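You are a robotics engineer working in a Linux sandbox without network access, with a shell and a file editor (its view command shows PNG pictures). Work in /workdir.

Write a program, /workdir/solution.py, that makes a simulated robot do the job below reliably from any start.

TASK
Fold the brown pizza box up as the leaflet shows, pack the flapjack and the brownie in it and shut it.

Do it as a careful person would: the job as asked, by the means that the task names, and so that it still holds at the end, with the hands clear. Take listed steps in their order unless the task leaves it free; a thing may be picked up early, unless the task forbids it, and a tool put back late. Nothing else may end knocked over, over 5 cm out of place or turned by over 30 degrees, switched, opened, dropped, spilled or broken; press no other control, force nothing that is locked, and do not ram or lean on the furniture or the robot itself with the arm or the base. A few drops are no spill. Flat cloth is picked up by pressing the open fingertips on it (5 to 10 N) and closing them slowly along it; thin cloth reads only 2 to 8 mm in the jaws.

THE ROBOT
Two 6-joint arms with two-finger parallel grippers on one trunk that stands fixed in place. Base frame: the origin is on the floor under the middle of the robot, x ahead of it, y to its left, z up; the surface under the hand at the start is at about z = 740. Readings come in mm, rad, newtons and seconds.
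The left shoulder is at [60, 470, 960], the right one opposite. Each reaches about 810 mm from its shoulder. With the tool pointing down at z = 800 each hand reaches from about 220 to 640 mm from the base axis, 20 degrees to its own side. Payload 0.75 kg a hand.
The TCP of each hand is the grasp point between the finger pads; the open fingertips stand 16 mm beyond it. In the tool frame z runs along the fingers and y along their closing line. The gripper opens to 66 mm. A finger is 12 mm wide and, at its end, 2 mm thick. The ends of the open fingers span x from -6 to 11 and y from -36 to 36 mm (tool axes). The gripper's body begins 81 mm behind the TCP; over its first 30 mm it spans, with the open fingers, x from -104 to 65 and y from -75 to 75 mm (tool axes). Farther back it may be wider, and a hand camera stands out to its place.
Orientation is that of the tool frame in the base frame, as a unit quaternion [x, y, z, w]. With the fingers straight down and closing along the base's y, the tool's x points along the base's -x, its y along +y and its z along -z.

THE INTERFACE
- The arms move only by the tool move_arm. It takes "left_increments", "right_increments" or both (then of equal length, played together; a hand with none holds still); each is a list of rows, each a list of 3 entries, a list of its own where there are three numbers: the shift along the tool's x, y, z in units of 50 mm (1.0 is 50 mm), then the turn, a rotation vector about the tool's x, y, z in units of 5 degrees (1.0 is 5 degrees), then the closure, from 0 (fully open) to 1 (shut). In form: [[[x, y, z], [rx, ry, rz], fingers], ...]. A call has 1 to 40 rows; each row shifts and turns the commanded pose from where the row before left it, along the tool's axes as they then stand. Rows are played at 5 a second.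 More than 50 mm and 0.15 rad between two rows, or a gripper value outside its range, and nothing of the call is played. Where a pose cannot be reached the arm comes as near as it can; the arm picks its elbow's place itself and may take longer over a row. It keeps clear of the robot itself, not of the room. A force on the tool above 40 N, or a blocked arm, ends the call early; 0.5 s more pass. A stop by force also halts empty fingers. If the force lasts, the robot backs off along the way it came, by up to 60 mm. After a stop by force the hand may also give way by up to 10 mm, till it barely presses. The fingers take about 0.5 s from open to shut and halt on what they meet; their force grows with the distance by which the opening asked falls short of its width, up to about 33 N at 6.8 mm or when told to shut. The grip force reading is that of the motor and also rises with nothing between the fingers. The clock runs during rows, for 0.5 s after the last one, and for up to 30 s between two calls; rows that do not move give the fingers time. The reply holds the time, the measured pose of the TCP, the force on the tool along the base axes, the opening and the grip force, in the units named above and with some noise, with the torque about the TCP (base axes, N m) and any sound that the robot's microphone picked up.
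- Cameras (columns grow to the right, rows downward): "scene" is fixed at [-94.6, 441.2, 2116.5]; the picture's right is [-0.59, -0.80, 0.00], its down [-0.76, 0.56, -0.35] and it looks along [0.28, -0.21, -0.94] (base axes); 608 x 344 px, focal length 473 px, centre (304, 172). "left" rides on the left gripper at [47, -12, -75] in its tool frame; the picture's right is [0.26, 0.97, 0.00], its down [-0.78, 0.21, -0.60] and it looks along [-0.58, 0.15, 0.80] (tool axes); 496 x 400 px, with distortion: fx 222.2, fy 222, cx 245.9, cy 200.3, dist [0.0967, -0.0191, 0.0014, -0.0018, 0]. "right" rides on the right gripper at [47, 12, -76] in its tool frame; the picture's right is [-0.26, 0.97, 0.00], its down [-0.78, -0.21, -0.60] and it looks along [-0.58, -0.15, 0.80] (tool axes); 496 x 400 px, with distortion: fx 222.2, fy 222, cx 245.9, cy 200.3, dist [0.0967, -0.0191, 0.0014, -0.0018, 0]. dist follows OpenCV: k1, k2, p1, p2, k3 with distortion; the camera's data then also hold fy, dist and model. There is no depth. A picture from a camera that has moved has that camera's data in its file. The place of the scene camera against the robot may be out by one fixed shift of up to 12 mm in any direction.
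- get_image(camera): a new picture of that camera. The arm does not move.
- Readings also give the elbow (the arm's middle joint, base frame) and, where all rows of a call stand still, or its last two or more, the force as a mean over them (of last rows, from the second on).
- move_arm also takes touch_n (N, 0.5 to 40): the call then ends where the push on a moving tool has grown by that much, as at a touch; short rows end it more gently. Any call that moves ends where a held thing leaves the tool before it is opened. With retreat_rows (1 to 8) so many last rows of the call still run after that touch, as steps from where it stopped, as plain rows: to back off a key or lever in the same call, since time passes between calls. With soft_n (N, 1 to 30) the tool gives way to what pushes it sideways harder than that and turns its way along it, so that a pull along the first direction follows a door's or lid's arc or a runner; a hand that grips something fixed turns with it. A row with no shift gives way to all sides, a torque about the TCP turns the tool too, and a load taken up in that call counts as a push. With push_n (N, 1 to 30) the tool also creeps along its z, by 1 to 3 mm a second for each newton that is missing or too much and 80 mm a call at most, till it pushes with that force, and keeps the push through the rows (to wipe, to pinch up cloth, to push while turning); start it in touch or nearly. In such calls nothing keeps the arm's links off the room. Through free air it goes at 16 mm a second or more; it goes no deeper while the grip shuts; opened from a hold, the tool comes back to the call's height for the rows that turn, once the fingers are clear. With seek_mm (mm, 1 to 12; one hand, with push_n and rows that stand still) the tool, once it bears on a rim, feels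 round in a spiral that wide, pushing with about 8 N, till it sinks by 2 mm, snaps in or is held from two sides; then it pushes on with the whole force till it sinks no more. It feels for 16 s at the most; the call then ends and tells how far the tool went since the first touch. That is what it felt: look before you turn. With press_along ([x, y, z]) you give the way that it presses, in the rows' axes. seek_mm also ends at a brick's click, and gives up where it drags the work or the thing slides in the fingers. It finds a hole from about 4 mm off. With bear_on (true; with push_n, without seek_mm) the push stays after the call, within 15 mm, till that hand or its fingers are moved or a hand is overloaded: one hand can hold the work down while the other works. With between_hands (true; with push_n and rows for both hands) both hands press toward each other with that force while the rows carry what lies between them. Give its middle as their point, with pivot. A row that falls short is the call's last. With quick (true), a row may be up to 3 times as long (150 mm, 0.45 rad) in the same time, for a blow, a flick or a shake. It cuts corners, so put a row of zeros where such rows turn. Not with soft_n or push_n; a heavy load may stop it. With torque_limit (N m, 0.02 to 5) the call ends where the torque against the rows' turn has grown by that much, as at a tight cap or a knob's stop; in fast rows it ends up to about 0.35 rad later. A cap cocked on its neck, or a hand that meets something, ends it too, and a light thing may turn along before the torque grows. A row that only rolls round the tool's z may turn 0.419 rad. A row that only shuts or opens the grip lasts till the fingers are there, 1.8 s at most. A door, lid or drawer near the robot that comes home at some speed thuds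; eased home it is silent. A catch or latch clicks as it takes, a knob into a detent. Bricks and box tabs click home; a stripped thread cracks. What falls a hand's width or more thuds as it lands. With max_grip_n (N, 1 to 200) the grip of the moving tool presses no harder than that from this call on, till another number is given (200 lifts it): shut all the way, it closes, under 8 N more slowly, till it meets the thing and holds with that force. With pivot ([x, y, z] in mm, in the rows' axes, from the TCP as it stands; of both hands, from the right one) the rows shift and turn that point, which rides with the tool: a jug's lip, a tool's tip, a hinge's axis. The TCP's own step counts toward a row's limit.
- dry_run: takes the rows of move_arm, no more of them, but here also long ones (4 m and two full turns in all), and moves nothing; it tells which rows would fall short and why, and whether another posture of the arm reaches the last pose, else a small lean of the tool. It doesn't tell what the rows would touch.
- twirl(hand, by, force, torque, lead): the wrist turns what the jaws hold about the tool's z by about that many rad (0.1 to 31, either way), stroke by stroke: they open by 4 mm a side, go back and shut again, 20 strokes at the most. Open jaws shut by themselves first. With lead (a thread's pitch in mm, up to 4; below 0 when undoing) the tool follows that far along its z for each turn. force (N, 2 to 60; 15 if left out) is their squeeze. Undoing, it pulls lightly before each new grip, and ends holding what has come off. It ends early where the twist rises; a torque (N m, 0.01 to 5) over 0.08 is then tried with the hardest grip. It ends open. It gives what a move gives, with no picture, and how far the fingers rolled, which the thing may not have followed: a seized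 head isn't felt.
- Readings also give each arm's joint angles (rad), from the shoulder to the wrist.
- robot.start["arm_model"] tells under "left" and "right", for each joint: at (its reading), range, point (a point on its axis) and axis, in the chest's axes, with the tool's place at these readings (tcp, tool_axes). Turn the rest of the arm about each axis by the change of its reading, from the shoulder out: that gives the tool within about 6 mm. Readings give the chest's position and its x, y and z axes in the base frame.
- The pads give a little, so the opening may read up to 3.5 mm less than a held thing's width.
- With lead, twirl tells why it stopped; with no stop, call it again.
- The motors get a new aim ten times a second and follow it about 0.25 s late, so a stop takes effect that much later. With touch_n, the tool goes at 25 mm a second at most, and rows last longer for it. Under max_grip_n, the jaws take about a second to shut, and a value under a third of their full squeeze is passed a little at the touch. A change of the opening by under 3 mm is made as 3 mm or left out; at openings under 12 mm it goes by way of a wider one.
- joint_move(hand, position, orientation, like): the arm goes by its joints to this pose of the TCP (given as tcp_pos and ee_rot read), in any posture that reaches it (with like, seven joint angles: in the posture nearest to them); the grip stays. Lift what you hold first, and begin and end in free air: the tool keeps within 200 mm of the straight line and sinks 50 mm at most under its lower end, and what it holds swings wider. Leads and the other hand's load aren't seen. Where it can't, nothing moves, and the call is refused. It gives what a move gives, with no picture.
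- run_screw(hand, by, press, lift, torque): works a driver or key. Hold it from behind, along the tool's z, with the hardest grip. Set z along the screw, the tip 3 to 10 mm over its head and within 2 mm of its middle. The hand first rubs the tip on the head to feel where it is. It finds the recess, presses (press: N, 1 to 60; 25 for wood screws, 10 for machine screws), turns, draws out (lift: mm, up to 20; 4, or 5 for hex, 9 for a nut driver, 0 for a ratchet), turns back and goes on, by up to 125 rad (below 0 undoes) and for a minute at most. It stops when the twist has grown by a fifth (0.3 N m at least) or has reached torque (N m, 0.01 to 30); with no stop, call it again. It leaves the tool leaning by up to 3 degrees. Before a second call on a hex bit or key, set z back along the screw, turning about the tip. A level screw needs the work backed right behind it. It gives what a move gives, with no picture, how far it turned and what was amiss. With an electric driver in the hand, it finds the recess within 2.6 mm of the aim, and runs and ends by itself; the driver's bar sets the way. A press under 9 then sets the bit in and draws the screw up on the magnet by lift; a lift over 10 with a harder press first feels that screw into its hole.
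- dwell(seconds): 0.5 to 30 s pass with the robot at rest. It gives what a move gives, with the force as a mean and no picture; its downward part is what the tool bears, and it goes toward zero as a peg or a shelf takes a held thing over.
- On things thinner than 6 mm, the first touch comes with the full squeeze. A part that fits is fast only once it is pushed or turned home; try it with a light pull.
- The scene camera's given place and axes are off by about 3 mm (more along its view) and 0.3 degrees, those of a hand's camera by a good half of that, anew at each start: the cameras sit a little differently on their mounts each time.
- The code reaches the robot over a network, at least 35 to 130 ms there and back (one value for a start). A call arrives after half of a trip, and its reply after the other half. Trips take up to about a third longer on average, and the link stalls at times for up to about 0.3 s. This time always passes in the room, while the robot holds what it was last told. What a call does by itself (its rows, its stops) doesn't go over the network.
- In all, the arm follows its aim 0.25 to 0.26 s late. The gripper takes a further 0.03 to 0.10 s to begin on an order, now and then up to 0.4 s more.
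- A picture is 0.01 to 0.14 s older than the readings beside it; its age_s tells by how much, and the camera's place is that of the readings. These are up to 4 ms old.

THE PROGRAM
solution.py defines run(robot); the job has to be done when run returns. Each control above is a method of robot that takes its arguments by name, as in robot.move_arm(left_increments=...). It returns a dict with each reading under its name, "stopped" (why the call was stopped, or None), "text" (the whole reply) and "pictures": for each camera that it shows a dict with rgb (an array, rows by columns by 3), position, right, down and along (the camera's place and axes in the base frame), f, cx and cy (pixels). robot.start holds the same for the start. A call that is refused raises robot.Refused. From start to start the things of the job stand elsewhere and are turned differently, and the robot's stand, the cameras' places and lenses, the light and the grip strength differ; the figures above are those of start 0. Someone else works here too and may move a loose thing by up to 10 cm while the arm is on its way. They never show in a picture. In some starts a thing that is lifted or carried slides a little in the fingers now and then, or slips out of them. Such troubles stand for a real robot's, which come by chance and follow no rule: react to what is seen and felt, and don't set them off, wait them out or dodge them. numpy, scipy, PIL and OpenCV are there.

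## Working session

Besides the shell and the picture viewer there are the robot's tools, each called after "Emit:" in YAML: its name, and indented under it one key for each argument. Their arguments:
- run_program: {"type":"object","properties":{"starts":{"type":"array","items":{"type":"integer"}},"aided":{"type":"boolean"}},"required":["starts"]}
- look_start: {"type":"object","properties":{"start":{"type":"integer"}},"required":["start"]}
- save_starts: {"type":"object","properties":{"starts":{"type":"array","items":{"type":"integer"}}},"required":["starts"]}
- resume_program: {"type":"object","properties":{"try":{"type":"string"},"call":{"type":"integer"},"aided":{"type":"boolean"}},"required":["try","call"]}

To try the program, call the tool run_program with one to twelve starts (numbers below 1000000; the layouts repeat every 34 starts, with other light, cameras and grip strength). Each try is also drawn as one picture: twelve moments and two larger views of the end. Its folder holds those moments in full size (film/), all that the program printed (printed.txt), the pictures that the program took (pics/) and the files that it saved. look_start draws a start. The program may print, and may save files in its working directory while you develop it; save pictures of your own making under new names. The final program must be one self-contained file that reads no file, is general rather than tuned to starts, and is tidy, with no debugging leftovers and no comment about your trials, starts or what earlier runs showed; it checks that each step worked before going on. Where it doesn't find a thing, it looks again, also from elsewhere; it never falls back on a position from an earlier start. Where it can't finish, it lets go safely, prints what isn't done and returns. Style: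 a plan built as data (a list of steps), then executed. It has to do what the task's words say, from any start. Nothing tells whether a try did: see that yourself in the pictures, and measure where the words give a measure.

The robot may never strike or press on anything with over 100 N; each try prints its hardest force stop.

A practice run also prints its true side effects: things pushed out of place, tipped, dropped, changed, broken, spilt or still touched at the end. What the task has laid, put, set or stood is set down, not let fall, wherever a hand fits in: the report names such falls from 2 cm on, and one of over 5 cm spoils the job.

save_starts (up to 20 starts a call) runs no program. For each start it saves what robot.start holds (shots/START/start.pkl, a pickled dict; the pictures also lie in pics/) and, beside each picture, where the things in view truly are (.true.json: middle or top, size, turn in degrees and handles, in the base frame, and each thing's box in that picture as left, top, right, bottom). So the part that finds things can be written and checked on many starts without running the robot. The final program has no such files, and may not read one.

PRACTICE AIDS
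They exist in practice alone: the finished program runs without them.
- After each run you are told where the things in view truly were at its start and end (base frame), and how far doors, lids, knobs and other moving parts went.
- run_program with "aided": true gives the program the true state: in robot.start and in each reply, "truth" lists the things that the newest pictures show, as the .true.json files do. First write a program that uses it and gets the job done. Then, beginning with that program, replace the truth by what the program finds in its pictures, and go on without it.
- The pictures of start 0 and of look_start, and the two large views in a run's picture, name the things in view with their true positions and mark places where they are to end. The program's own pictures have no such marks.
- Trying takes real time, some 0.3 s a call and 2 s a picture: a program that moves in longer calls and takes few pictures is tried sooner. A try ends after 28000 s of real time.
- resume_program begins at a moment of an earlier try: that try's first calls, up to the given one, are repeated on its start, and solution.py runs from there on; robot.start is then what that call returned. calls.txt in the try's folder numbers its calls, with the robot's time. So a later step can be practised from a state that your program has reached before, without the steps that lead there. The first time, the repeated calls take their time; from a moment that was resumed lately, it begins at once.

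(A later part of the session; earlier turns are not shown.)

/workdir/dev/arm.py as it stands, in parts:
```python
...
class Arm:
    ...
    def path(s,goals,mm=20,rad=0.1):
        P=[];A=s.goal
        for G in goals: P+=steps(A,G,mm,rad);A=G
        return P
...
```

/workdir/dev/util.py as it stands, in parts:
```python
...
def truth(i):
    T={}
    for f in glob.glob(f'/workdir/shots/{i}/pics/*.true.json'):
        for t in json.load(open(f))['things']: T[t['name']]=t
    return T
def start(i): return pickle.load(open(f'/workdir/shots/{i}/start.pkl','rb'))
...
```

```bash
cd /workdir; cat dev/ops0.py
```

```text
UP=np.array([0,0,1.])
def unit(v): return np.asarray(v,float)/np.linalg.norm(v)
def leaning(lean,side,flip=1):
    "hinge frame (x = push): fingers lean toward x and y; tool y = flip * push"
    d=unit([np.tan(np.radians(lean)),np.tan(np.radians(side)),-1]);y=unit(np.cross([0,1,0],d));y*=flip*np.sign(y[0])
    return np.array([np.cross(y,d),y,d]).T
def hinge(u,v,push): return T([u,v,0],rotv([0,0,np.radians(push)]))
class X:
    def __init__(s,robot):
        s.robot=robot;s.g=Rig(robot);cal12(s.g);s.log=open('log.txt','w');s.B=None;s.pt=np.zeros(3);s.F=np.eye(4)
    def look(s,*cams):
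        s.g.snap(*cams);s.B=true_frame(s.g.r['truth'])
    def at(s,a): return (inv(s.F)@a.tip()@T(s.pt,np.eye(3)))[:3,3]
    def show(s,tag,a): print(s.g.r['time_s'],tag,s.at(a).round(1),'F',s.F[:3,:3].T@a.force,state(s.g.r['truth']).replace(', 741.0','').replace('tilt0 ','')[3:],s.g.r['stopped'] or '',file=s.log,flush=True)
    def P(s,u,v,z,az,tilt,roll=0): return s.B@T([u,v,z],orient(az,tilt,roll))
    def up(s,a,h=90,**kw):
        s.g.go(a,a.goal,load=[0,0,0]);s.g.go(a,T(np.r_[a.goal[:2,3],740+h],a.goal[:3,:3]),**kw)
    def park(s,a):
        sg=1 if a.name=='left' else -1;s.up(a,150);s.g.jump(a,T([330,sg*260,920],orient(-sg*45,10)))
    def hold(s,a,u,v,az,tilt,roll=0,f=26,side=(0,0)):
        g=s.g;g.jump(a,s.P(u,v,110,az,tilt,roll));g.go(a,s.P(u,v,20,az,tilt,roll),grip=1);g.press(a,s.P(u,v,6,az,tilt,roll),f)
        if any(side): g.go(a,a.goal,load=s.B[:3,:3]@[side[0],side[1],-f])
    def drag(s,a,to):
        g=s.g;d=np.r_[to,0]-np.r_[s.B[:2,3],0];g.go(a,a.tip(),load=[0,0,-5]);g.go(a,T(a.goal[:3,3]+d,a.goal[:3,:3]),mm=8,load=unit(d)*4+[0,0,-5]);g.go(a,a.tip(),load=[0,0,0])
    def setup(s,H,O,flip):
        s.F=F=s.B@H;s.pt=pt=np.array([-5*np.sign(O[2,0])*(abs(O[2,0])>.05),-34*flip,0])
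        def Q(x,z): return F@T([x,0,z],O)@T(-pt,np.eye(3))
        def A(th,r): t=np.radians(th);return Q(-r*np.cos(t),r*np.sin(t))
        def ld(th,f,ft=0): t=np.radians(th);return F[:3,:3]@[f*np.cos(t)+ft*np.sin(t),0,-f*np.sin(t)+ft*np.cos(t)]
        return Q,A,ld
    def lift(s,a,Q,A,ld,r,N,top,lead,step=5):
        g=s.g
        g.go(a,Q(-r-14,a.goal[2,3]-740),Q(-r-12,20));g.go(a,Q(-r-9,4),mm=12);g.go(a,Q(-r-9,0))
        g.go(a,Q(-r,0),mm=3);g.go(a,a.goal,a.goal,a.goal,load=ld(0,N)+[0,0,-1]);s.show('push',a)
        for k in range(16):
            p=s.at(a);th=np.degrees(np.arctan2(p[2],-p[0]));rad=np.hypot(p[2],p[0])
            if rad<r-22 or th>top: break
            g.go(a,A(th+step*57/r,rad),mm=3,load=ld(th+lead,N,(min(0.33*(th+lead+3),5)+2)*min(1,57/r)));s.show(f' th{th:.0f}',a)
        s.show('lifted',a);return th,rad
    def crease(s,a,H,r,O,flip,top,N=20,wait=7):
        g=s.g;Q,A,ld=s.setup(H,O,flip)
        g.jump(a,Q(-r-12,90));a.grip=0
        th,rad=s.lift(a,Q,A,ld,r,N,23,0);g.take(s.robot.dwell(seconds=3))
        g.go(a,A(th,r+18),load=[0,0,0]);s.show('off',a)
        th,rad=s.lift(a,Q,A,ld,r,N*.7,28,10,8);rr=r-12
        g.go(a,A(50,rr),load=ld(50,0,4),mm=8)
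        g.go(a,*[A(t,rr) for t in np.arange(58,top,8)],A(top,rr),mm=10,load=ld(top,0,4));s.show('over',a)
        g.take(s.robot.dwell(seconds=wait));s.show('held',a)
        g.go(a,*[A(t,rr) for t in np.arange(top,top*.58-15,-10)],load=[0,0,0]);s.show('back',a)
        g.go(a,Q(s.at(a)[0]-8,r+30));s.show('free',a)
    def front(s,a,side,flip):
        g=s.g;H=hinge(0,-91.5,90);O=leaning(10,side,flip);Q,A,ld=s.setup(H,O,flip);r=120
        g.jump(a,Q(-r-12,90));a.grip=0
        th,rad=s.lift(a,Q,A,ld,r,11,28,0,8);g.take(s.robot.dwell(seconds=3))
        g.go(a,A(th,r+25),load=[0,0,0]);s.show('off',a)
        th,rad=s.lift(a,Q,A,ld,r,7,25,10,14)
        g.go(a,A(45,100),load=ld(45,0,2));s.show('45',a)
        g.go(a,A(60,100),A(75,100),load=ld(75,0,2));s.show('75',a)
        g.go(a,A(95,100),load=ld(90,0,2));g.take(s.robot.dwell(seconds=3));s.show('95',a);s.look('scene','left','right')
        g.go(a,A(70,100),A(45,105),A(42,150),Q(-150,140),load=[0,0,0]);s.show('free',a)
    def roll(s,a,side,flip):
        g=s.g;s.F=F=s.B@hinge(0,-91.5,90)
        def to(x,z,w,lean,f=0,**kw):
            s.pt=np.array([0,flip*w/2,0]);g.go(a,F@T([x,0,z],leaning(lean,side,flip))@T(-s.pt,np.eye(3)),mm=10,grip=1-w/66,load=F[:3,:3]@np.array(f if f else [0,0,0]),**kw);s.show(f'roll {x} {z} {w}',a)
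        to(-110,140,66,10);to(-100,80,66,10);to(-50,92,66,10,[2,0,1]);to(-5,100,66,10,[2,0,0]);to(33,88,66,10,[3,0,-2]);s.look('left','right')
        to(45,60,66,10,[2,0,-4]);s.look('left','right');to(43,42,58,10,[0,0,-4]);to(38,33,42,8,[2,0,-4]);s.look('left','right')
        to(28,26,30,4,[3,0,-3]);to(18,22,20,0,[4,0,-1]);to(9,22,4,0,[4,0,0]);g.go(a,a.goal,a.goal,a.goal,grip=1);s.show('squeezed',a);print(a.width,file=s.log);s.look('left','right')
        to(12,22,22,0);to(12,100,22,0);s.look('left','right','scene');s.show('rolled',a)
    def ear(s,a,su,sv,O,top=108,r=44,z=20,wait=6):
        g=s.g;s.F=s.B;s.pt=np.zeros(3)
        def A(th,z=z): t=np.radians(th);return s.B@T([su*(86.5+z*.17-r*np.sin(t)),sv*(88.3+r*np.cos(t)),z],O)
        g.jump(a,A(-70,100));g.go(a,A(-70),grip=1);s.show('ear',a)
        for lo,hi in((-50,60),(60,top)):
            g.go(a,*[A(t) for t in np.linspace(lo,hi,8)],mm=10);s.show(f'ear{hi}',a)
        g.take(s.robot.dwell(seconds=wait));s.show('held',a)
        g.go(a,*[A(t) for t in np.arange(top,25,-15)]);g.go(a,A(30,100));s.show('free',a)
    def twist(s,a,su,sv,flip,top=140,r=40,z=30,wait=7,wall=86,t0=0):
        g=s.g;s.F=s.B;s.pt=np.zeros(3)
        W=s.B@T([su*86.5,sv*88.3,1.5],rotv([0,su*np.radians(90-wall),0]))
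        O=np.array([[0,flip,0],[flip,0,0],[0,0,-1.]])
        def A(th,z=z): return W@T([0,0,0],rotv([0,0,su*sv*np.radians(th)]))@T([0,sv*r,z],O)
        pass
        g.jump(a,A(t0,100));g.go(a,A(t0),grip=.2);s.show('ear',a)
        g.go(a,a.goal,a.goal,grip=1);s.show(f'pinch {a.width}',a)
        for lo,hi in((t0+10,70),(80,top)):
            g.go(a,*[A(t) for t in np.linspace(lo,hi,7)],mm=10);s.show(f'ear{hi} {a.width}',a)
        g.take(s.robot.dwell(seconds=wait));s.show('held',a)
        g.go(a,*[A(t) for t in np.linspace(top,80,6)]);s.show('back',a);g.go(a,a.goal,a.goal,grip=.6);g.go(a,A(80,100));s.show('free',a)
    def flick(s,a,Q,A,ld,r,N,top,n=6,z0=-1.5):
        g=s.g
        g.go(a,Q(-r-14,a.goal[2,3]-740),Q(-r-12,20));g.go(a,Q(-r-9,4),mm=12);g.go(a,Q(-r-9,z0))
        g.go(a,Q(-r,z0),mm=3);g.go(a,Q(-r,0),Q(-r,0),load=ld(0,N));s.show('push',a);rad=-s.at(a)[0]
        rows=[]
        for t in np.linspace(0,top,n+1)[1:]: rows+=a.rows([A(t,rad)],load=ld(t,N,min(4,t/3)+1.5))
        g.play({a:rows});s.show('flick',a);p=s.at(a)
        return np.degrees(np.arctan2(p[2],-p[0])),np.hypot(p[2],p[0])
    def front(s,a,side,flip):
        g=s.g;O=leaning(10,side,flip);Q,A,ld=s.setup(hinge(0,-152,90),O,flip);r=59.5
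        g.jump(a,Q(-r-12,90));a.grip=0
        th,rad=s.flick(a,Q,A,ld,r,18,45,8)
        g.go(a,A(th,r+25),load=[0,0,0]);s.show('off',a)
        Q,A,ld=s.setup(hinge(0,-91.5,90),O,flip)
        g.go(a,Q(-140,60),Q(-140,20),Q(-135,3));g.go(a,Q(-112,1),mm=6);s.show('under',a)
        g.go(a,A(10,108),A(25,102),A(45,100),load=ld(45,0,2),mm=10);s.show('45',a)
        g.go(a,A(60,100),A(75,100),load=ld(75,0,2));s.show('75',a)
        g.go(a,A(95,100),load=ld(90,0,2));g.take(s.robot.dwell(seconds=3));s.show('95',a);s.look('scene','left','right')
        g.go(a,A(70,100),A(45,105),A(42,150),Q(-150,140),load=[0,0,0]);s.show('free',a)
    def over(s,a,H,O,flip,top,rr=48,wait=7):
        g=s.g;Q,A,ld=s.setup(H,O,flip)
        g.jump(a,Q(-45,100));a.grip=0;g.go(a,A(45,rr+5))
        g.go(a,*[A(t,rr) for t in np.arange(58,135,8)],A(135,rr),mm=10,load=ld(135,0,4));s.show('135',a)
        g.go(a,A(142,rr),A(top,rr),load=ld(top,0,10));s.show('top',a);f=10
        for k in range(4):
            p=s.at(a);th=np.degrees(np.arctan2(p[2],-p[0]))
            if th>top-1.5: break
            f+=4;g.go(a,a.goal,load=ld(top,0,f));s.show(f'more th{th:.0f} f{f}',a)
        g.take(s.robot.dwell(seconds=wait));s.show('held',a)
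        g.go(a,*[A(t,rr) for t in np.arange(top,70,-10)],load=[0,0,0]);s.show('back',a)
        g.go(a,Q(s.at(a)[0]-8,90));s.show('free',a)
    def roll(s,a,side,flip,rho=20):
        g=s.g;s.F=F=s.B@hinge(0,-91.5,90)
        def to(x,z,w,lean,f=0,**kw):
            s.pt=np.array([0,flip*w/2,0]);g.go(a,F@T([x,0,z],leaning(lean,side,flip))@T(-s.pt,np.eye(3)),mm=8,grip=1-w/66,load=F[:3,:3]@np.array(f if f else [0,0,0]),**kw);s.show(f'roll {x:.0f} {z:.0f} {w}',a)
        to(-110,140,66,10);to(-95,75,66,10);to(-50,78,66,10,[2,0,1]);to(-3,58.6+rho,66,10,[4,0,0])
        for t in (20,40,60,80,100,115):
            t=np.radians(t);to(rho*np.sin(t),58.6+rho*np.cos(t),66,10,[12*np.cos(t),0,-12*np.sin(t)])
        g.take(s.robot.dwell(seconds=5));s.show('held',a)
        to(26,38,66,8,[-3,0,-6]);to(28,28,66,4,[-3,0,-3]);to(16,22,66,0,[-4,0,-1]);g.snap('left')
        s.pt=np.zeros(3);G=F@T([3.5,0,22],leaning(0,side,flip));g.go(a,G,grip=.6,load=[0,0,0]);s.show('half',a);g.go(a,G,G,G,G,grip=1);s.show('squeezed',a);print(a.width,file=s.log);s.look('left','right')
        g.go(a,G,G,G,grip=.6);s.up(a,100);s.look('left','right','scene');s.show('rolled',a)
    def front(s,a,b,side,flip):
        g=s.g;O=np.array([[0,-1,0],[-1,0,0],[0,0,-1.]]);W=lambda z:s.B@T([-86.5,10,z],O)
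        g.jump(b,W(100));g.go(b,W(30),grip=.3);g.go(b,b.goal,b.goal,grip=1)
        P=s.B@T([0,372,0],np.eye(3));g.go(b,P@T([0,0,0],rotv([-np.radians(4.5),0,0]))@inv(P)@W(30),mm=6);s.show('lifted',b)
        s.F=F=s.B@hinge(0,-91.5,90);s.pt=np.array([0,-flip*33,0])
        def Q(x,z,lean): return F@T([x,0,z],leaning(lean,side,flip))@T(-s.pt,np.eye(3))
        def A(th,r,lean): t=np.radians(th);return Q(-r*np.cos(t),r*np.sin(t),lean)
        g.jump(a,Q(-175,60,50));a.grip=0;g.go(a,Q(-165,8,50),Q(-100,8,50),Q(-95,18,50),mm=10);s.show('under',a);s.look('right','scene')
        s.B=F@inv(hinge(0,-91.5,90))
        g.go(b,W(32),mm=6);g.go(b,b.goal,b.goal,b.goal,grip=.3);g.go(b,W(100));s.show('down',a)
        s.hold(b,0,30,-90,25,-90,f=20,side=(0,-3));s.show('held',a)
        g.go(a,A(25,95,45),A(45,92,35),A(60,90,25),A(75,90,15),mm=10);s.show('75',a)
        g.go(a,A(92,90,10));g.take(s.robot.dwell(seconds=3));s.show('92',a)
        g.go(a,A(70,90,10),A(45,105,10),A(42,150,10),Q(-150,140,10));s.show('free',a);s.look('right','scene')
    def roll(s,a,side,flip,rho=24):
        g=s.g;s.F=F=s.B@hinge(0,-91.5,90)
        def to(x,z,w,lean,f=0,**kw):
            s.pt=np.array([0,flip*w/2,0]);g.go(a,F@T([x,0,z],leaning(lean,side,flip))@T(-s.pt,np.eye(3)),mm=8,grip=1-w/66,load=F[:3,:3]@np.array(f if f else [0,0,0]),**kw);s.show(f'roll {x:.0f} {z:.0f} {w}',a)
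        to(-110,140,66,25);to(-95,70,66,25);to(-50,75,66,25,[2,0,0]);to(-3,58.6+rho,66,25,[4,0,0])
        for t in (20,40,60,80,100,120):
            t=np.radians(t);to(rho*np.sin(t),58.6+rho*np.cos(t),66,25 if t<.5 else 15,[6*np.cos(t)+2,0,-6*np.sin(t)])
        to(28,36,66,8,[0,0,-4]);to(28,28,66,4,[0,0,-3]);g.snap('left')
        s.pt=np.zeros(3);G=F@T([3.5,0,22],leaning(0,side,flip));g.go(a,F@T([8,0,24],leaning(0,side,flip)),grip=.4,load=[0,0,0]);s.show('half',a);g.go(a,G,G,G,G,grip=1);s.show('squeezed',a);print(a.width,file=s.log);s.look('left','right')
        g.go(a,G,G,G,grip=.6);s.up(a,100);s.look('left','right','scene');s.show('rolled',a)
    def carry(s,a,su,v,flip,to,yaw):
        g=s.g;O=np.array([[0,flip,0],[flip,0,0],[0,0,-1.]]);W=lambda B,z:B@T([su*86.5,v,z],O);B2=T([*to,740],rotv([0,0,np.radians(yaw)]))
        g.jump(a,W(s.B,100));g.go(a,W(s.B,32),grip=.3);g.go(a,a.goal,a.goal,grip=1)
        g.go(a,W(s.B,35),W(B2,35),W(B2,32),mm=12);g.go(a,a.goal,a.goal,a.goal,grip=.3);g.go(a,W(B2,100))
    def crease(s,a,H,r,O,flip,top,N=18,wait=7,peak=50):
        g=s.g;Q,A,ld=s.setup(H,O,flip)
        g.jump(a,Q(-r-12,90));a.grip=0
        th,rad=s.flick(a,Q,A,ld,r,N,peak,8)
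        g.go(a,A(th,r+22),load=[0,0,0]);s.show('off',a);rr=r-12
        g.go(a,Q(-r-14,35),Q(-r-12,3),A(3,r));g.go(a,A(15,r-4),A(30,r-9),A(45,rr),load=ld(45,0,3),mm=6);s.show('45',a)
        g.go(a,*[A(t,rr) for t in np.arange(55,top,8)],A(top,rr),mm=10,load=ld(top,0,5));s.show('over',a)
        g.take(s.robot.dwell(seconds=wait));s.show('held',a)
        g.go(a,*[A(t,rr) for t in np.arange(top,top*.58-15,-10)],load=[0,0,0])
        g.go(a,Q(s.at(a)[0]-8,r+30));s.show('free',a)
    def shut(s,a,b):
        g=s.g;s.F=s.B;s.pt=np.zeros(3);B=s.B
        Rx=lambda d:T([0,0,0],rotv([np.radians(d),0,0]));Tv=lambda v,z=0,u=0:T([u,v,z],np.eye(3))
        def lid(bw,l): return B@Tv(91.5,1.5)@Rx(bw)@Tv(57.1)@Rx(l)
        O=np.array([[0,-1,0],[-1,0,0],[0,0,-1.]]);W=lambda z:B@Tv(-50,32,-86.5)@Rx(25)@T([0,0,z],-O*[1,1,-1])
        g.jump(b,W(70));g.go(b,W(0),grip=.3);g.go(b,b.goal,b.goal,grip=1,load=[0,0,-5]);s.show('pinch',b)
        K=lambda bw,l,z=0:lid(bw,l)@Tv(130,22+z,-82)@Rx(-20)@T([0,0,0],O)
        g.jump(a,K(0,0,70));g.go(a,K(0,0),grip=.3);g.go(a,a.goal,a.goal,grip=1)
        g.go(a,*[K(t,min(t/5,8)) for t in range(5,56,5)],mm=15);s.show('raised',a);g.take(s.robot.dwell(seconds=4))
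        g.go(a,*[K(t,0) for t in range(50,29,-5)]);g.go(a,a.goal,a.goal,grip=.3);g.go(a,K(30,0,70));s.look('scene','left');s.show('free',a)
        def P(bw,l,r,off,tilt): return T((lid(bw,l)@Tv(r,-1.5-off))[:3,3],B[:3,:3]@orient(-90,tilt,0))
        g.jump(a,P(25,0,250,0,70));g.go(a,P(22,0,230,12,70),P(24,0,150,12,75),grip=1);s.show('under',a)
        for bw,l,r,tilt in((40,5,150,75),(60,8,140,70),(80,8,130,60),(90,15,125,55),(90,30,125,45),(90,45,125,35)):
            g.go(a,P(bw,l,r,0,tilt),mm=12);s.show(f'push {bw} {l}',a)
        g.go(b,b.goal,b.goal,grip=.3,load=[0,0,0]);g.go(b,W(80));s.park(b);s.look('scene','right')
        for l,r,tilt in((60,130,30),(70,135,25),(76,140,25),(82,140,25),(90,140,25)):
            g.go(a,P(90,l,r,0,tilt),mm=6);s.show(f'push {l}',a)
        for f in (5,12): g.go(a,a.goal,a.goal,load=[0,0,-f]);s.show(f'press {f}',a)
        g.take(s.robot.dwell(seconds=8));s.up(a,160);s.park(a);g.take(s.robot.dwell(seconds=5));s.look('scene','left','right');s.show('shut',a)
    def over2(s,a,H,O,flip,top,rr=38,wait=7):
        g=s.g;Q,A,ld=s.setup(H,O,flip)
        g.jump(a,Q(-60,100));a.grip=0;g.go(a,Q(-64,30),Q(-62,3),A(5,47),A(25,rr+3))
        g.go(a,*[A(t,rr) for t in np.arange(35,top,8)],A(top,rr),mm=10,load=ld(top,0,5));s.show('over',a)
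        g.take(s.robot.dwell(seconds=wait));s.show('held',a)
        g.go(a,*[A(t,rr) for t in np.arange(top,top*.58-15,-10)],load=[0,0,0])
        g.go(a,Q(s.at(a)[0]-8,90));s.show('free',a)
    def shut2(s,a,b):
        g=s.g;s.F=s.B;s.pt=np.zeros(3);B=s.B
        Rx=lambda d:T([0,0,0],rotv([np.radians(d),0,0]));Tv=lambda v,z=0,u=0:T([u,v,z],np.eye(3))
        def lid(bw,l): return B@Tv(91.5,1.5)@Rx(bw)@Tv(57.1)@Rx(l)
        def P(bw,l,r,off,tilt): return T((lid(bw,l)@Tv(r,-1.5-off))[:3,3],B[:3,:3]@orient(-90,tilt,0))
        g.jump(a,s.P(0,375,70,-90,55));g.go(a,s.P(0,365,15,-90,55),s.P(0,295,17,-90,55),grip=1,mm=10);s.show('under',a)
        for bw,l,r,tilt in((20,3,145,58),(40,8,145,60),(60,12,140,60),(80,14,135,55),(90,20,130,50),(90,32,130,45),(90,45,130,35)):
            g.go(a,P(bw,l,r,0,tilt),mm=12);s.show(f'push {bw} {l}',a)
        g.take(s.robot.dwell(seconds=5))
        g.go(b,b.goal,b.goal,grip=.3,load=[0,0,0]);g.go(b,b.goal@T([0,0,-80],np.eye(3)));s.park(b);s.look('scene','right');s.show('alone',a)
        for l,r,tilt in((60,130,30),(70,130,25),(76,130,25),(82,130,25),(86,130,25),(90,130,25)):
            g.go(a,P(90,l,r,0,tilt),mm=6);s.show(f'push {l}',a)
        for f in (5,12): g.go(a,a.goal,a.goal,load=[0,0,-f]);s.show(f'press {f}',a)
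        g.take(s.robot.dwell(seconds=8));s.look('scene','right');s.up(a,160);s.show('up',a);s.park(a);g.take(s.robot.dwell(seconds=5));s.look('scene','left','right');s.show('shut',a)
    def shut2(s,a,b):
        g=s.g;s.F=s.B;s.pt=np.zeros(3);B=s.B
        Rx=lambda d:T([0,0,0],rotv([np.radians(d),0,0]));Tv=lambda v,z=0,u=0:T([u,v,z],np.eye(3))
        def lid(bw,l): return B@Tv(91.5,1.5)@Rx(bw)@Tv(57.1)@Rx(l)
        def P(bw,l,r,off,tilt): return T((lid(bw,l)@Tv(r,-1.5-off))[:3,3],B[:3,:3]@orient(-90,tilt,0))
        W=lambda z:s.P(-86.5,-40,40,90,45,180)@T([0,0,-z],np.eye(3))
        g.jump(b,W(70));g.go(b,W(0),grip=.3);g.go(b,b.goal,b.goal,grip=1,load=[0,0,-4]);s.show('pinch',b)
        g.jump(a,s.P(0,385,70,-90,55));g.go(a,s.P(0,375,15,-90,55),s.P(0,295,17,-90,55),grip=1,mm=10);s.show('under',a)
        for bw,l,r,tilt in((40,8,145,60),(80,14,135,55),(90,20,130,50),(90,32,130,45),(90,50,130,35)):
            g.go(a,P(bw,l,r,0,tilt),mm=12);s.show(f'push {bw} {l}',a)
        g.take(s.robot.dwell(seconds=5))
        g.go(b,b.goal,b.goal,grip=.6,load=[0,0,0]);g.go(b,W(100));s.look('scene','right');s.show('alone',a)
        for l,r,tilt in((60,130,30),(70,130,25),(76,130,25),(82,130,25),(86,130,25),(90,130,25)):
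            g.go(a,P(90,l,r,0,tilt),mm=6);s.show(f'push {l}',a)
        for f in (5,12): g.go(a,a.goal,a.goal,load=[0,0,-f]);s.show(f'press {f}',a)
        g.take(s.robot.dwell(seconds=8));s.look('scene','right');s.up(a,160);s.show('up',a);s.park(a);g.take(s.robot.dwell(seconds=5));s.look('scene','left','right');s.show('shut',a)
    def shut3(s,a,b):
        g=s.g;s.F=s.B;s.pt=np.zeros(3);B=s.B
        Rx=lambda d:T([0,0,0],rotv([np.radians(d),0,0]));Tv=lambda v,z=0,u=0:T([u,v,z],np.eye(3))
        def lid(bw,l): return B@Tv(91.5,1.5)@Rx(bw)@Tv(57.1)@Rx(l)
        def P(bw,l,r,off,tilt): return T((lid(bw,l)@Tv(r,-1.5-off))[:3,3],B[:3,:3]@orient(-90,tilt,0))
        W=lambda z:s.P(-86.5,-30,38,90,45,180)@T([0,0,-z],np.eye(3))
        g.jump(b,W(70));g.go(b,W(0),grip=.3);g.go(b,b.goal,b.goal,grip=1,load=[0,0,-2]);s.show('pinch',b)
        O=np.array([[0,-1,0],[-1,0,0],[0,0,-1.]])
        K=lambda bw,l,z=0:lid(bw,l)@Tv(115,25+z,-82)@Rx(-20)@T([0,0,0],O)
        g.jump(a,K(0,0,70));g.go(a,K(0,0),grip=.3);g.go(a,a.goal,a.goal,grip=1)
        g.go(a,*[K(t,min(t/4,12)) for t in range(5,56,5)],mm=15);s.show('raised',a);g.take(s.robot.dwell(seconds=6))
        g.go(a,*[K(t,0) for t in range(50,19,-5)]);g.go(a,a.goal,a.goal,grip=.3);g.go(a,K(20,0,80));s.look('scene','left');s.show('free',a)
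        g.jump(a,s.P(0,400,120,-90,55));g.go(a,s.P(0,400,15,-90,55),s.P(0,295,17,-90,55),grip=1,mm=12);s.show('under',a)
        for bw,l,r,tilt in((40,8,145,60),(80,14,135,55),(90,20,130,50),(90,42,130,35)):
            g.go(a,P(bw,l,r,0,tilt),mm=12);s.show(f'push {bw} {l}',a)
        g.take(s.robot.dwell(seconds=5))
        g.go(b,b.goal,b.goal,grip=.6,load=[0,0,0]);g.go(b,W(110));s.look('scene','right');s.show('alone',a)
        for l,r,tilt in((55,130,30),(68,130,25)):
            g.go(a,P(90,l,r,0,tilt),mm=6);s.show(f'push {l}',a)
        g.take(s.robot.dwell(seconds=8));g.go(a,P(90,55,130,0,30),P(90,30,130,0,35),P(90,20,130,30,35));s.look('scene','left','right');s.show('off',a)
    def tuck(s,a,b,flip,e=30,sf=31,top=112):
        g=s.g;s.F=B=s.B;s.pt=np.zeros(3)
        g.go(b,s.P(0,150,140,-90,30),s.P(0,125,45,-90,30),s.P(0,96,45,-90,30),grip=1);s.show('block',b)
        def V(beta,t,w,f=0):
            be=np.radians(beta);U=np.array([0,91.5-(173.4-e)*np.cos(be)+1.5*np.sin(be),58.6+(173.4-e)*np.sin(be)+1.5*np.cos(be)])
            s.pt=np.array([0,flip*w/2,0]);O=orient(90,t,90);O=O if O[1,1]*flip>0 else orient(90,t,-90)
            return B@T(U,O)@T(-s.pt,np.eye(3))
        def to(beta,t,w,f=(0,0),mm=8):
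            G=V(beta,t,w);ra=a.rows(a.path([G],mm),1-w/66,B[:3,:3]@[0,f[0],-f[1]]);rb=b.rows([b.goal]*len(ra),None,B[:3,:3]@[0,-f[0],0])
            g.play({a:ra,b:rb});s.show(f'V {beta} {t} {w}',a)
        g.jump(a,T([0,0,30],np.eye(3))@V(50,30,66));a.grip=0
        to(50,30,66);to(35,30,66,(0,2));to(26,32,60,(2,2));s.look('right');to(24,33,48,(5,2));to(22,35,37,(7,3));s.look("right");to(16,41,37,(7,3));to(12,44,37,(7,3));s.look('right')
        to(12,25,50,(0,3));to(11,12,66,(0,3));s.look('right');to(5,10,66,(0,4));to(0,10,66,(0,8));g.take(s.robot.dwell(seconds=8));s.show('held',a)
        to(3,10,66);to(25,10,66);g.go(b,s.P(0,125,45,-90,30));s.park(b);s.park(a);g.take(s.robot.dwell(seconds=10));s.look('scene','left','right');s.show('shut',a)
    def tuck(s,a,b,flip,e=30):
        g=s.g;s.F=B=s.B;s.pt=np.zeros(3)
        Rx=lambda d:T([0,0,0],rotv([np.radians(d),0,0]));Tv=lambda v,z=0,u=0:T([u,v,z],np.eye(3))
        def lid(bw,l): return B@Tv(91.5,1.5)@Rx(bw)@Tv(57.1)@Rx(l)
        def P(bw,l,r,off,tilt): return T((lid(bw,l)@Tv(r,-1.5-off))[:3,3],B[:3,:3]@orient(-90,tilt,0))
        g.go(b,P(90,42,125,0,45),P(90,52,110,0,50),P(90,62,95,0,55),mm=8);s.show('low',b);s.look('scene','right');B=s.F=s.B
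        def V(beta,t,w,f=0):
            be=np.radians(beta);U=np.array([0,91.5-(173.4-e)*np.cos(be)+1.5*np.sin(be),58.6+(173.4-e)*np.sin(be)+1.5*np.cos(be)])
            s.pt=np.array([0,flip*w/2,0]);O=orient(90,t,90);O=O if O[1,1]*flip>0 else orient(90,t,-90)
            return B@T(U,O)@T(-s.pt,np.eye(3))
        def to(beta,t,w,f=(0,0),mm=8):
            G=V(beta,t,w);ra=a.rows(a.path([G],mm),1-w/66,B[:3,:3]@[0,f[0],-f[1]]);rb=b.rows([b.goal]*len(ra),None,B[:3,:3]@[0,-f[0],0])
            g.play({a:ra,b:rb});s.show(f'V {beta} {t} {w}',a)
        g.go(a,a.goal@T([0,0,-30],np.eye(3)));g.jump(a,T([0,-90,50],np.eye(3))@V(36,30,66));a.grip=0
        to(38,30,66);to(25,30,66,(0,2));s.look('right')
        g.go(b,P(90,62,80,20,55),s.P(0,125,100,-90,50),s.P(0,125,45,-90,35),s.P(0,96,45,-90,30),grip=1);s.show('block',a)
        to(24,33,52,(4,2));to(22,35,37,(7,3));s.look('right');to(16,41,37,(7,3));to(12,44,37,(7,3));s.look('right')
        to(12,25,50,(0,3));to(11,12,66,(0,3));s.look('right');to(5,10,66,(0,4));to(0,10,66,(0,8));g.take(s.robot.dwell(seconds=8));s.show('held',a)
        to(3,10,66);to(25,10,66);g.go(b,s.P(0,125,45,-90,30));s.park(b);s.park(a);g.take(s.robot.dwell(seconds=10));s.look('scene','left','right');s.show('shut',a)
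```

```bash
cd /workdir; cat dev/flatfit.py dev/util.py dev/mont.py dev/mk.sh dev/lg.sh; cat /tmp/top.py; cat /tmp/cal3.py; ls shots/0 shots/0/*
```

```text
from util import *
from kin import *
from scipy.ndimage import map_coordinates as mc
half=[(0,-211.5),(34,-211.5),(35,-214.5),(63,-214.5),(64,-211.5),(83,-211.5),(83,-148.5),(88,-148.5),(88,-147.5),(134,-147.5),(142.5,-130),(142.5,-88.5),(144,-88.5),(144,88.5),(142.5,88.5),(142.5,130),(134,147.5),(88,147.5),(82,149),(82,155),(92,157),(104,164),(116,178),(125,192),(132,208),(132,298),(82,316),(82,322),(77,322),(67,372),(0,372)]
outline=np.array(half+[(-x,y) for x,y in half[-2:0:-1]])
def samples(poly,step=5):
    P=[];N=[]
    for a,b in zip(poly,np.roll(poly,-1,0)):
        L=np.linalg.norm(b-a)
        if L<9: continue
        t=(b-a)/L
        for s in np.linspace(3,L-3,max(2,int(L/step))): P.append(a+t*s);N.append([t[1],-t[0]])
    return np.array(P),np.array(N)
def camT(p): return T(p['position'],Rot.from_matrix(np.array([p['right'],p['down'],p['along']]).T).as_matrix())
def pr(p,C,X):
    d=(X-C[:3,3])@C[:3,:3]; z=np.maximum(d[...,2],1);x=d[...,0]/z;y=d[...,1]/z
    if 'dist' in p:
        k1,k2,p1,p2,k3=p['dist'];r2=np.minimum(x*x+y*y,3);q=1+k1*r2+k2*r2*r2
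        x,y=x*q+2*p1*x*y+p2*(r2+2*x*x),y*q+p1*(r2+2*y*y)+2*p2*x*y
    return np.stack([x*p['f']+p['cx'],y*p.get('fy',p['f'])+p['cy']],-1)
def chroma(p):
    im=p['rgb'].astype(np.float32); s=im.sum(2)
    return cv2.GaussianBlur((im[...,0]-im[...,2])/(s+30),(0,0),0.8),cv2.GaussianBlur(s/3,(0,0),0.8)
def fit(p,C,outline=outline,ranges=(30,30,20,12,8,5,3,3,3)):
    ch,br=chroma(p);H,W=ch.shape
    P,N=samples(outline)
    for rg in ranges:
        vis=((C[:2,3]-P)*N).sum(1)>0
        X=np.c_[P,np.where(vis,0.,3.)];X2=X+np.c_[N,0*N[:,0]]; Xt=X+np.c_[-N[:,1],N[:,0],0*N[:,0]]
        u=pr(p,C,X);t=pr(p,C,Xt)-u;n=np.c_[t[:,1],-t[:,0]];n/=np.linalg.norm(n,axis=1)[:,None]+1e-9;n*=np.sign(((pr(p,C,X2)-u)*n).sum(1))[:,None]
        s=np.arange(-rg-3,rg+3.01,0.5);U=u[:,None]+n[:,None]*s[None,:,None]
        c=mc(ch,[U[...,1],U[...,0]],order=1,cval=np.nan);b=mc(br,[U[...,1],U[...,0]],order=1,cval=np.nan)
        g=c[:,4:-8]-c[:,8:-4]; big=c[:,:-12]-c[:,12:]
        g=np.where((big>0.07)&(b[:,12:]>55)&(b[:,:-12]>55),g,0);g=np.nan_to_num(g)
        k=g.argmax(1);i=np.arange(len(k));ok=(g[i,k]>0.03)&(k>0)&(k<g.shape[1]-1)
        k=np.clip(k,1,g.shape[1]-2);den=g[i,k-1]-2*g[i,k]+g[i,k+1];d=s[6:-6][k]+0.25*np.clip((g[i,k-1]-g[i,k+1])/np.minimum(den,-1e-9),-2,2)
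        if ok.sum()<15: return C,0,9,None
        tgt=(u+n*d[:,None])[ok];n=n[ok];X=X[ok]
        for it in range(4):
            def res(x): return ((pr(p,C@T(x[:3],rotv(x[3:])),X)-tgt)*n).sum(1)
            r=res(np.zeros(6));h=np.array([.1]*3+[1e-3]*3);J=np.array([(res(e*h)-r)/h[j] for j,e in enumerate(np.eye(6))]).T
            w=1/(1+(r/max(0.5,rg/5))**2);A=J.T@(J*w[:,None]);x=-np.linalg.solve(A+np.diag([1/8**2]*3+[1/.08**2]*3)*(max(1,rg/3)**2),J.T@(w*r));C=C@T(x[:3],rotv(x[3:]))
    return C,int((np.abs(r)<1).sum()),float(np.sqrt(np.median(r*r))),A*0.15/0.3**2
def draw(p,C,outline=outline):
    im=p['rgb'][:,:,::-1].copy();P,N=samples(outline,3)
    for u in pr(p,C,np.c_[P,P[:,0]*0+3]):
        if 0<=u[0]<im.shape[1]-1 and 0<=u[1]<im.shape[0]-1: im[int(u[1]+.5),int(u[0]+.5)]=(0,0,255)
    return im
def true_box(truth):
    "box frame from the true places of its parts"
    t={x['name'][16:]:x for x in truth if x['name'].startswith('brown pizza box')}
    ref={'':(0,0),'right side':(86.5,0),'left side':(-86.5,0),'back wall':(0,91.5),'front wall':(0,-91.5),'inner wall':(0,-155.4),'wall top':(0,-148.6),'lid':(0,148.6),'right back ear':(115.6,88.2),'left back ear':(-115.6,88.2),'right front ear':(115.6,-88.2),'left front ear':(-115.6,-88.2),'lid flap':(0,322)}
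    A=np.array([ref[k] for k in ref if k in t]);B=np.array([t[k].get('pivot',t[k]['centre'])[:2] for k in ref if k in t])
    a=A-A.mean(0);b=B-B.mean(0);ang=np.arctan2((a[:,0]*b[:,1]-a[:,1]*b[:,0]).sum(),(a*b).sum());R=rotv([0,0,ang])
    return T(np.r_[B.mean(0)-R[:2,:2]@A.mean(0),740],R)
import json,glob,pickle,numpy as np,cv2
def truth(i):
    T={}
    for f in glob.glob(f'/workdir/shots/{i}/pics/*.true.json'):
        for t in json.load(open(f))['things']: T[t['name']]=t
    return T
def start(i): return pickle.load(open(f'/workdir/shots/{i}/start.pkl','rb'))
def loadpic(f):
    p=json.load(open(f[:-4]+'.json')); p={k:(np.array(v) if isinstance(v,list) else v) for k,v in p.items()}
    p['rgb']=cv2.imread(f)[:,:,::-1].copy(); return p
def proj(p,X):
    d=np.asarray(X,float)-p['position']
    x=d@p['right'];y=d@p['down'];z=d@p['along']
    x=x/z;y=y/z
    if 'dist' in p:
        k1,k2,p1,p2,k3=p['dist'];r2=x*x+y*y;q=1+k1*r2+k2*r2*r2
        x,y=x*q+2*p1*x*y+p2*(r2+2*x*x),y*q+p1*(r2+2*y*y)+2*p2*x*y
    return np.stack([x*p['f']+p['cx'],y*p.get('fy',p['f'])+p['cy']],-1)
def boxpose(i):
    T=truth(i);b=T['brown pizza box'];return np.array(b['centre'][:2]),np.radians(b['yaw'])
import sys,numpy as np,cv2
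# usage: mont.py out cols scale [r] files...
out=sys.argv[1];cols=int(sys.argv[2]);sc=float(sys.argv[3]);fs=sys.argv[4:]
rot=False
if fs[0]=='r': rot=True;fs=fs[1:]
ims=[]
for f in fs:
    im=cv2.imread(f)
    if rot and 'scene' not in f: im=im[::-1,::-1]
    im=cv2.resize(im,None,fx=sc,fy=sc,interpolation=cv2.INTER_CUBIC if sc>1 else cv2.INTER_AREA)
    cv2.putText(im,f.split('/')[-1][:-4],(3,14),0,0.5,(0,255,255),1)
    ims.append(im)
H=max(i.shape[0] for i in ims);W=max(i.shape[1] for i in ims)
rows=(len(ims)+cols-1)//cols
M=np.zeros((rows*H,cols*W,3),np.uint8)
for k,im in enumerate(ims): M[k//cols*H:k//cols*H+im.shape[0],k%cols*W:k%cols*W+im.shape[1]]=im
cv2.imwrite(out,M)
cd /workdir; cat dev/kin.py dev/arm.py dev/exp.py dev/ops0.py /tmp/e.py > solution.py
#!/bin/bash
cd /workdir; d=$(ls -d runs/* | tail -1); cat $d/log.txt | sed 's/  */ /g' | sed 's/ [rl][bf]e=\(79\|8[0-9]\|9[01]\)//g' | cut -c1-${1:-160}; head -12 $d/printed.txt | cut -c1-200; tail -1 $d/calls.txt
import sys;sys.path.insert(0,'/workdir/dev')
from util import *
ims=[]
fam=[]
for i in range(34):
    t=truth(i);l=t.get('leaflet');b=t['brown pizza box']
    print(i,b['centre'][:2],b['yaw'],l and (l['centre'][:2],l.get('yaw')),[ (t[k]['centre'][:2],t[k]['yaw']) for k in('flapjack','brownie') if k in t])
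def top(i):
    p=start(i)['pictures']['scene'];p={k:(np.array(v) if isinstance(v,list) else v) for k,v in p.items()}
    s=3.5;ys=np.arange(850,-650,-s);xs=np.arange(950,-50,-s);Y,X=np.meshgrid(ys,xs)
    u=proj(p,np.stack([X,Y,X*0+740],-1)).astype(np.float32)
    im=cv2.remap(p['rgb'][:,:,::-1].copy(),u[...,0],u[...,1],cv2.INTER_LINEAR)
    for x in range(0,1000,200): im[int((950-x)/s),::4]=(0,255,255)
    for y in range(-600,850,200): im[::4,int((850-y)/s)]=(0,255,255)
    cv2.circle(im,(int(850/s),int((950-400)/s)),3,(0,0,255),-1)
    cv2.putText(im,str(i),(3,16),0,0.6,(0,0,255),2);return im
ids=list(map(int,sys.argv[1:]))
ims=[top(i) for i in ids]
if ims: cv2.imwrite('/tmp/m.png',np.vstack([np.hstack(ims[k:k+3]) for k in range(0,len(ims),3)]))
import sys;sys.path.insert(0,'/tmp')
from cal2 import *
out=pickle.load(open('/tmp/caldata2.pkl','rb'))
for (run,h),(K,B,D) in out.items():
    G=[d for d in D if d['n']>=45 and d['A'] is not None]
    for d in G:
        t=(inv(d['C0'])@d['M']@TIP)[:3,3];J=np.c_[np.eye(3),-np.cross(np.eye(3),t).T*-1];J=np.c_[np.eye(3),np.array([np.cross(e,t) for e in np.eye(3)]).T]
        d['sig']=np.sqrt(np.trace(J@inv(d['A'])@J.T))
    print(np.sort([d['sig'] for d in G]).round(1))
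    G=sorted(G,key=lambda d:d['sig'])[:14]
    Ls=[np.linalg.cholesky(inv(inv(d['A'])+np.diag([.4**2]*3+[.002**2]*3))).T for d in G]
    for pri in(np.r_[[.04]*6,.017,.017,.04,[.003]*3,[1e-6]*12],np.r_[[.04]*6,.017,.017,.04,[.003]*3,[.01]*6,[.005]*6]):
        f=lambda x:np.r_[np.concatenate([L@err(model(K,x,d),d['Ct']) for L,d in zip(Ls,G)]),x/pri]
        r=least_squares(f,np.zeros(24),loss='soft_l1',f_scale=2,x_scale=pri);x=r.x
        E=np.array([(model(K,x,d)@inv(d['C0'])@d['M']@TIP-d['Ct']@inv(d['C0'])@d['M']@TIP)[:3,3] for d in G])
        print(run[-2:],h,'cost %.0f'%r.cost,np.linalg.norm(E,axis=1).round(1),(x*1e3).round().astype(int))
shots/0/start.pkl

shots/0:
pics
start.pkl

shots/0/pics:
000_left.json
000_left.png
000_left.true.json
000_right.json
000_right.png
000_right.true.json
000_scene.json
000_scene.png
000_scene.true.json
```

View /workdir/start0/pics/000_scene.png

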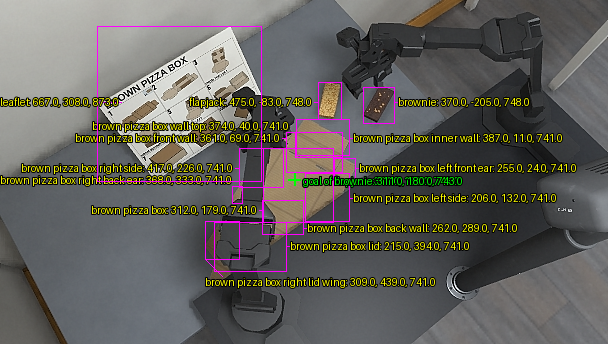

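```bash
cd /workdir; cat > /tmp/a.py <<'E'
import sys;sys.path.insert(0,'dev')
from util import *
np.set_printoptions(precision=3,suppress=True,linewidth=200)
s=start(0);print([k for k in s]);print(s['arm_model'].keys())
for h in('left','right'):
    m=s['arm_model'][h]
    for k in m: print(h,k,np.array(m[k]).round(3).tolist())
print({k:v for k,v in s['pictures']['left'].items() if k!='rgb'})
for i in range(0,34,3):
    s=start(i);t=truth(i);print(i,s['chest position'] if 'chest position' in s else '',np.array(s['arm_model']['left']['point'][1]).round(1),t['brown pizza box']['centre'][2],np.round(s['pictures']['scene']['position']),np.round(s['left_tcp_pos']),np.round(s['right_tcp_pos']),s['pictures']['scene']['rgb'].shape,round(s['pictures']['scene']['f']))
print(truth(0)['leaflet'],truth(0)['flapjack'],truth(1)['leaflet'])
E
python3 /tmp/a.py; ls runs/043_start12 runs/043_start12/pics | head -40; tail -3 runs/043_start12/calls.txt
```

```text
['stopped', 'text', 'time_s', 'left_tcp_pos', 'left_ee_rot', 'left_wrist_force', 'left_wrist_torque', 'left_grip_width', 'left_grasp_force', 'left_joint angles', 'left_elbow', 'right_tcp_pos', 'right_ee_rot', 'right_wrist_force', 'right_wrist_torque', 'right_grip_width', 'right_grasp_force', 'right_joint angles', 'right_elbow', 'chest position', 'chest axes', 'pictures', 'arm_model']
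dict_keys(['left', 'right'])
left at [0.7, 0.107, 0.0, 1.625, 0.0, 1.431, 0.696]
left range [[-3.054, 3.054], [-1.815, 1.222], [0.0, 0.0], [0.035, 3.107], [-3.054, 3.054], [-1.833, 2.199], [-3.054, 3.054]]
left point [[60.0, 470.0, -48.1], [60.0, 470.0, 0.0], [60.0, 470.0, 0.0], [129.8, 411.3, 291.9], [280.9, 284.2, 259.8], [356.4, 220.6, 243.7], [354.6, 222.1, 139.0]]
left axis [[0.0, 0.0, -1.0], [0.644, 0.765, 0.0], [0.0, 0.0, 0.0], [0.644, 0.765, 0.0], [-0.755, 0.635, 0.161], [0.644, 0.765, -0.0], [0.017, -0.014, 1.0]]
runs/043_start12:
calls.txt
film
film.png
log.txt
pics
printed.txt
solution.py
trace.txt

runs/043_start12/pics:
542_scene.json
542_scene.png
543_left.json
543_left.png
544_right.json
544_right.png
546_scene.json
546_scene.png
547_right.json
547_right.png
552_right.json
552_right.png
556_right.json
556_right.png
559_right.json
559_right.png
562_right.json
562_right.png
577_scene.json
577_scene.png
578_left.json
578_left.png
579_right.json
579_right.png
515 738.8 s get_image
516 738.9 s get_image
517 739.0 s get_imageTraceback (most recent call last):
  File "/tmp/a.py", line 7, in <module>
    for k in m: print(h,k,np.array(m[k]).round(3).tolist())
                          ~~~~~~~~~~~~~~~~~~~~^^^
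numpy._core._exceptions._UFuncOutputCastingError: Cannot cast ufunc 'multiply' output from dtype('float64') to dtype('bool') with casting rule 'same_kind'
```

```bash
cd /workdir; python3 dev/mont.py /tmp/m.png 3 0.9 shots/{1,2,3,4,5,6,7,8,9}/pics/000_scene.png
```

```text
(no output)
```

```bash
cd /workdir; sed -i "s/np.array(m\[k\]).round(3).tolist()/m[k]/" /tmp/a.py; python3 /tmp/a.py | cut -c1-700
```

```text
['stopped', 'text', 'time_s', 'left_tcp_pos', 'left_ee_rot', 'left_wrist_force', 'left_wrist_torque', 'left_grip_width', 'left_grasp_force', 'left_joint angles', 'left_elbow', 'right_tcp_pos', 'right_ee_rot', 'right_wrist_force', 'right_wrist_torque', 'right_grip_width', 'right_grasp_force', 'right_joint angles', 'right_elbow', 'chest position', 'chest axes', 'pictures', 'arm_model']
dict_keys(['left', 'right'])
left at [0.69953, 0.10699, 0.0, 1.62525, 0.00035, 1.431, 0.69586]
left range [[-3.05433, 3.05433], [-1.81514, 1.22173], [0.0, 0.0], [0.03491, 3.10669], [-3.05433, 3.05433], [-1.8326, 2.19911], [-3.05433, 3.05433]]
left point [[60.0, 470.0, -48.1], [60.0, 470.0, 0.0], [60.0, 470.0, 0.0], [129.8, 411.3, 291.9], [280.9, 284.2, 259.8], [356.4, 220.6, 243.7], [354.6, 222.1, 139.0]]
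left axis [[0.0, 0.0, -1.0], [0.6438, 0.7652, 0.0], [0.0, 0.0, 0.0], [0.6438, 0.7652, 0.0], [-0.7552, 0.6354, 0.1608], [0.6438, 0.7652, -0.0003], [0.0168, -0.0137, 0.9998]]
left slides [False, False, False, False, False, False, False]
left tcp [353.1, 223.4, 44.0]
left tool_axes [[-0.9999, 0.0027, 0.0161], [0.0029, 0.9999, 0.0137], [-0.016, 0.0137, -0.9998]]
right at [0.94161, 0.45536, 0.0, 1.07128, 0.00087, 1.63904, 0.93358]
right range [[-3.05433, 3.05433], [-1.81514, 1.22173], [0.0, 0.0], [0.03491, 3.10669], [-3.05433, 3.05433], [-1.8326, 2.19911], [-3.05433, 3.05433]]
right point [[60.0, -470.0, -48.0], [60.0, -470.0, 0.0], [60.0, -470.0, 0.0], [169.1, -320.1, 243.2], [286.7, -158.5, 252.1], [345.5, -77.8, 256.5], [343.9, -79.7, 151.8]]
right axis [[0.0, 0.0, 1.0], [-0.8085, 0.5885, 0.0], [0.0, 0.0, 0.0], [-0.8085, 0.5885, 0.0], [0.5879, 0.8077, 0.0442], [-0.8085, 0.5884, 0.0009], [-0.0149, -0.0188, -0.9997]]
right slides [False, False, False, False, False, False, False]
right tcp [342.6, -81.5, 56.8]
right tool_axes [[-0.9999, -0.0072, 0.0142], [-0.0075, 0.9998, -0.0187], [-0.0141, -0.0188, -0.9997]]
{'position': array([ 305.7,  209.7, 1079.9]), 'right': array([-0.254,  0.967,  0.017]), 'down': array([0.785, 0.196, 0.587]), 'along': array([ 0.565,  0.163, -0.809]), 'f': 222.2, 'cx': 245.9, 'cy': 200.3, 'fy': 222.0, 'dist': array([ 0.097, -0.019,  0.001, -0.002,  0.   ]), 'model': 'radial', 'age_s': 0.032}
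0 [0.1, 0.0, 960.1] [ 60. 470.   0.] 741.0 [ -95.  441. 2116.] [ 353.  223. 1004.] [ 343.  -82. 1017.] (344, 608, 3) 473
3 [0.1, 0.1, 960.0] [ 60. 470.   0.] 741.0 [  54.  830. 1423.] [ 343.   83. 1019.] [ 361. -210. 1053.] (344, 608, 3) 355
6 [0.2, -0.0, 960.0] [ 60. 470.   0.] 741.0 [-178.  476. 1667.] [349.  53. 976.] [ 324. -264. 1067.] (344, 608, 3) 371
9 [-0.2, -0.0, 959.8] [ 60. 470.   0.] 741.0 [  48.  100. 1848.] [ 297.  427. 1024.] [282.  46. 941.] (344, 608, 3) 473
12 [-0.0, 0.1, 959.9] [ 60. 470.   0.] 741.0 [-121. -748. 1954.] [350.  46. 969.] [ 313. -320. 1049.] (344, 608, 3) 473
15 [0.1, -0.0, 960.0] [ 60. 470.   0.] 741.0 [ 818. -585. 1416.] [ 432.  343. 1043.] [341. -86. 986.] (344, 608, 3) 449
18 [0.1, -0.1, 960.0] [ 60. 470.   0.] 741.0 [ 165.  746. 1676.] [ 382.  263. 1058.] [ 344.  -75. 1008.] (344, 608, 3) 302
21 [0.0, -0.2, 960.0] [ 60. 470.   0.] 741.0 [ 520. -614. 1851.] [ 386.  360. 1037.] [ 401. -586.  936.] (344, 608, 3) 473
24 [-0.1, 0.2, 960.1] [ 60. 470.   0.] 741.0 [  73.  877. 1540.] [ 320.  269. 1070.] [ 286.  -28. 1050.] (344, 608, 3) 330
27 [0.0, -0.0, 959.9] [ 60. 470.   0.] 741.0 [ 297. -470. 1513.] [351. 373. 997.] [ 287.    5. 1049.] (344, 608, 3) 454
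30 [0.2, 0.0, 960.1] [ 60. 470.   0.] 741.0 [-562.  924. 2137.] [ 334.  114. 1028.] [ 372. -188. 1023.] (344, 608, 3) 473
33 [0.1, 0.2, 959.9] [ 60. 470.   0.] 741.0 [-522. -911. 2122.] [ 288.   24. 1032.] [ 382. -309. 1072.] (344, 608, 3) 473
{'name': 'leaflet', 'centre': [667.0, 308.0, 873.0], 'size': [420.0, 193.0, 265.0], 'yaw': -90.0, 'tilt': 0, 'foot_top_z': [740.0, 1005.0], 'box': [56, 196, 370, 409]} {'name': 'flapjack', 'centre': [475.0, -83.0, 748.0], 'size': [52.0, 125.0, 16.0], 'yaw': 42.0, 'tilt': 0, 'foot_top_z': [740.0, 756.0], 'box': [-18, 70, 13, 116]} {'name': 'leaflet', 'centre': [513.0, 435.0, 873.0], 'size': [420.0, 193.0, 265.0], 'yaw': -45.0, 'tilt': 0, 'foot_top_z': [740.0, 1005.0], 'box': [220, 61, 511, 412]}
```

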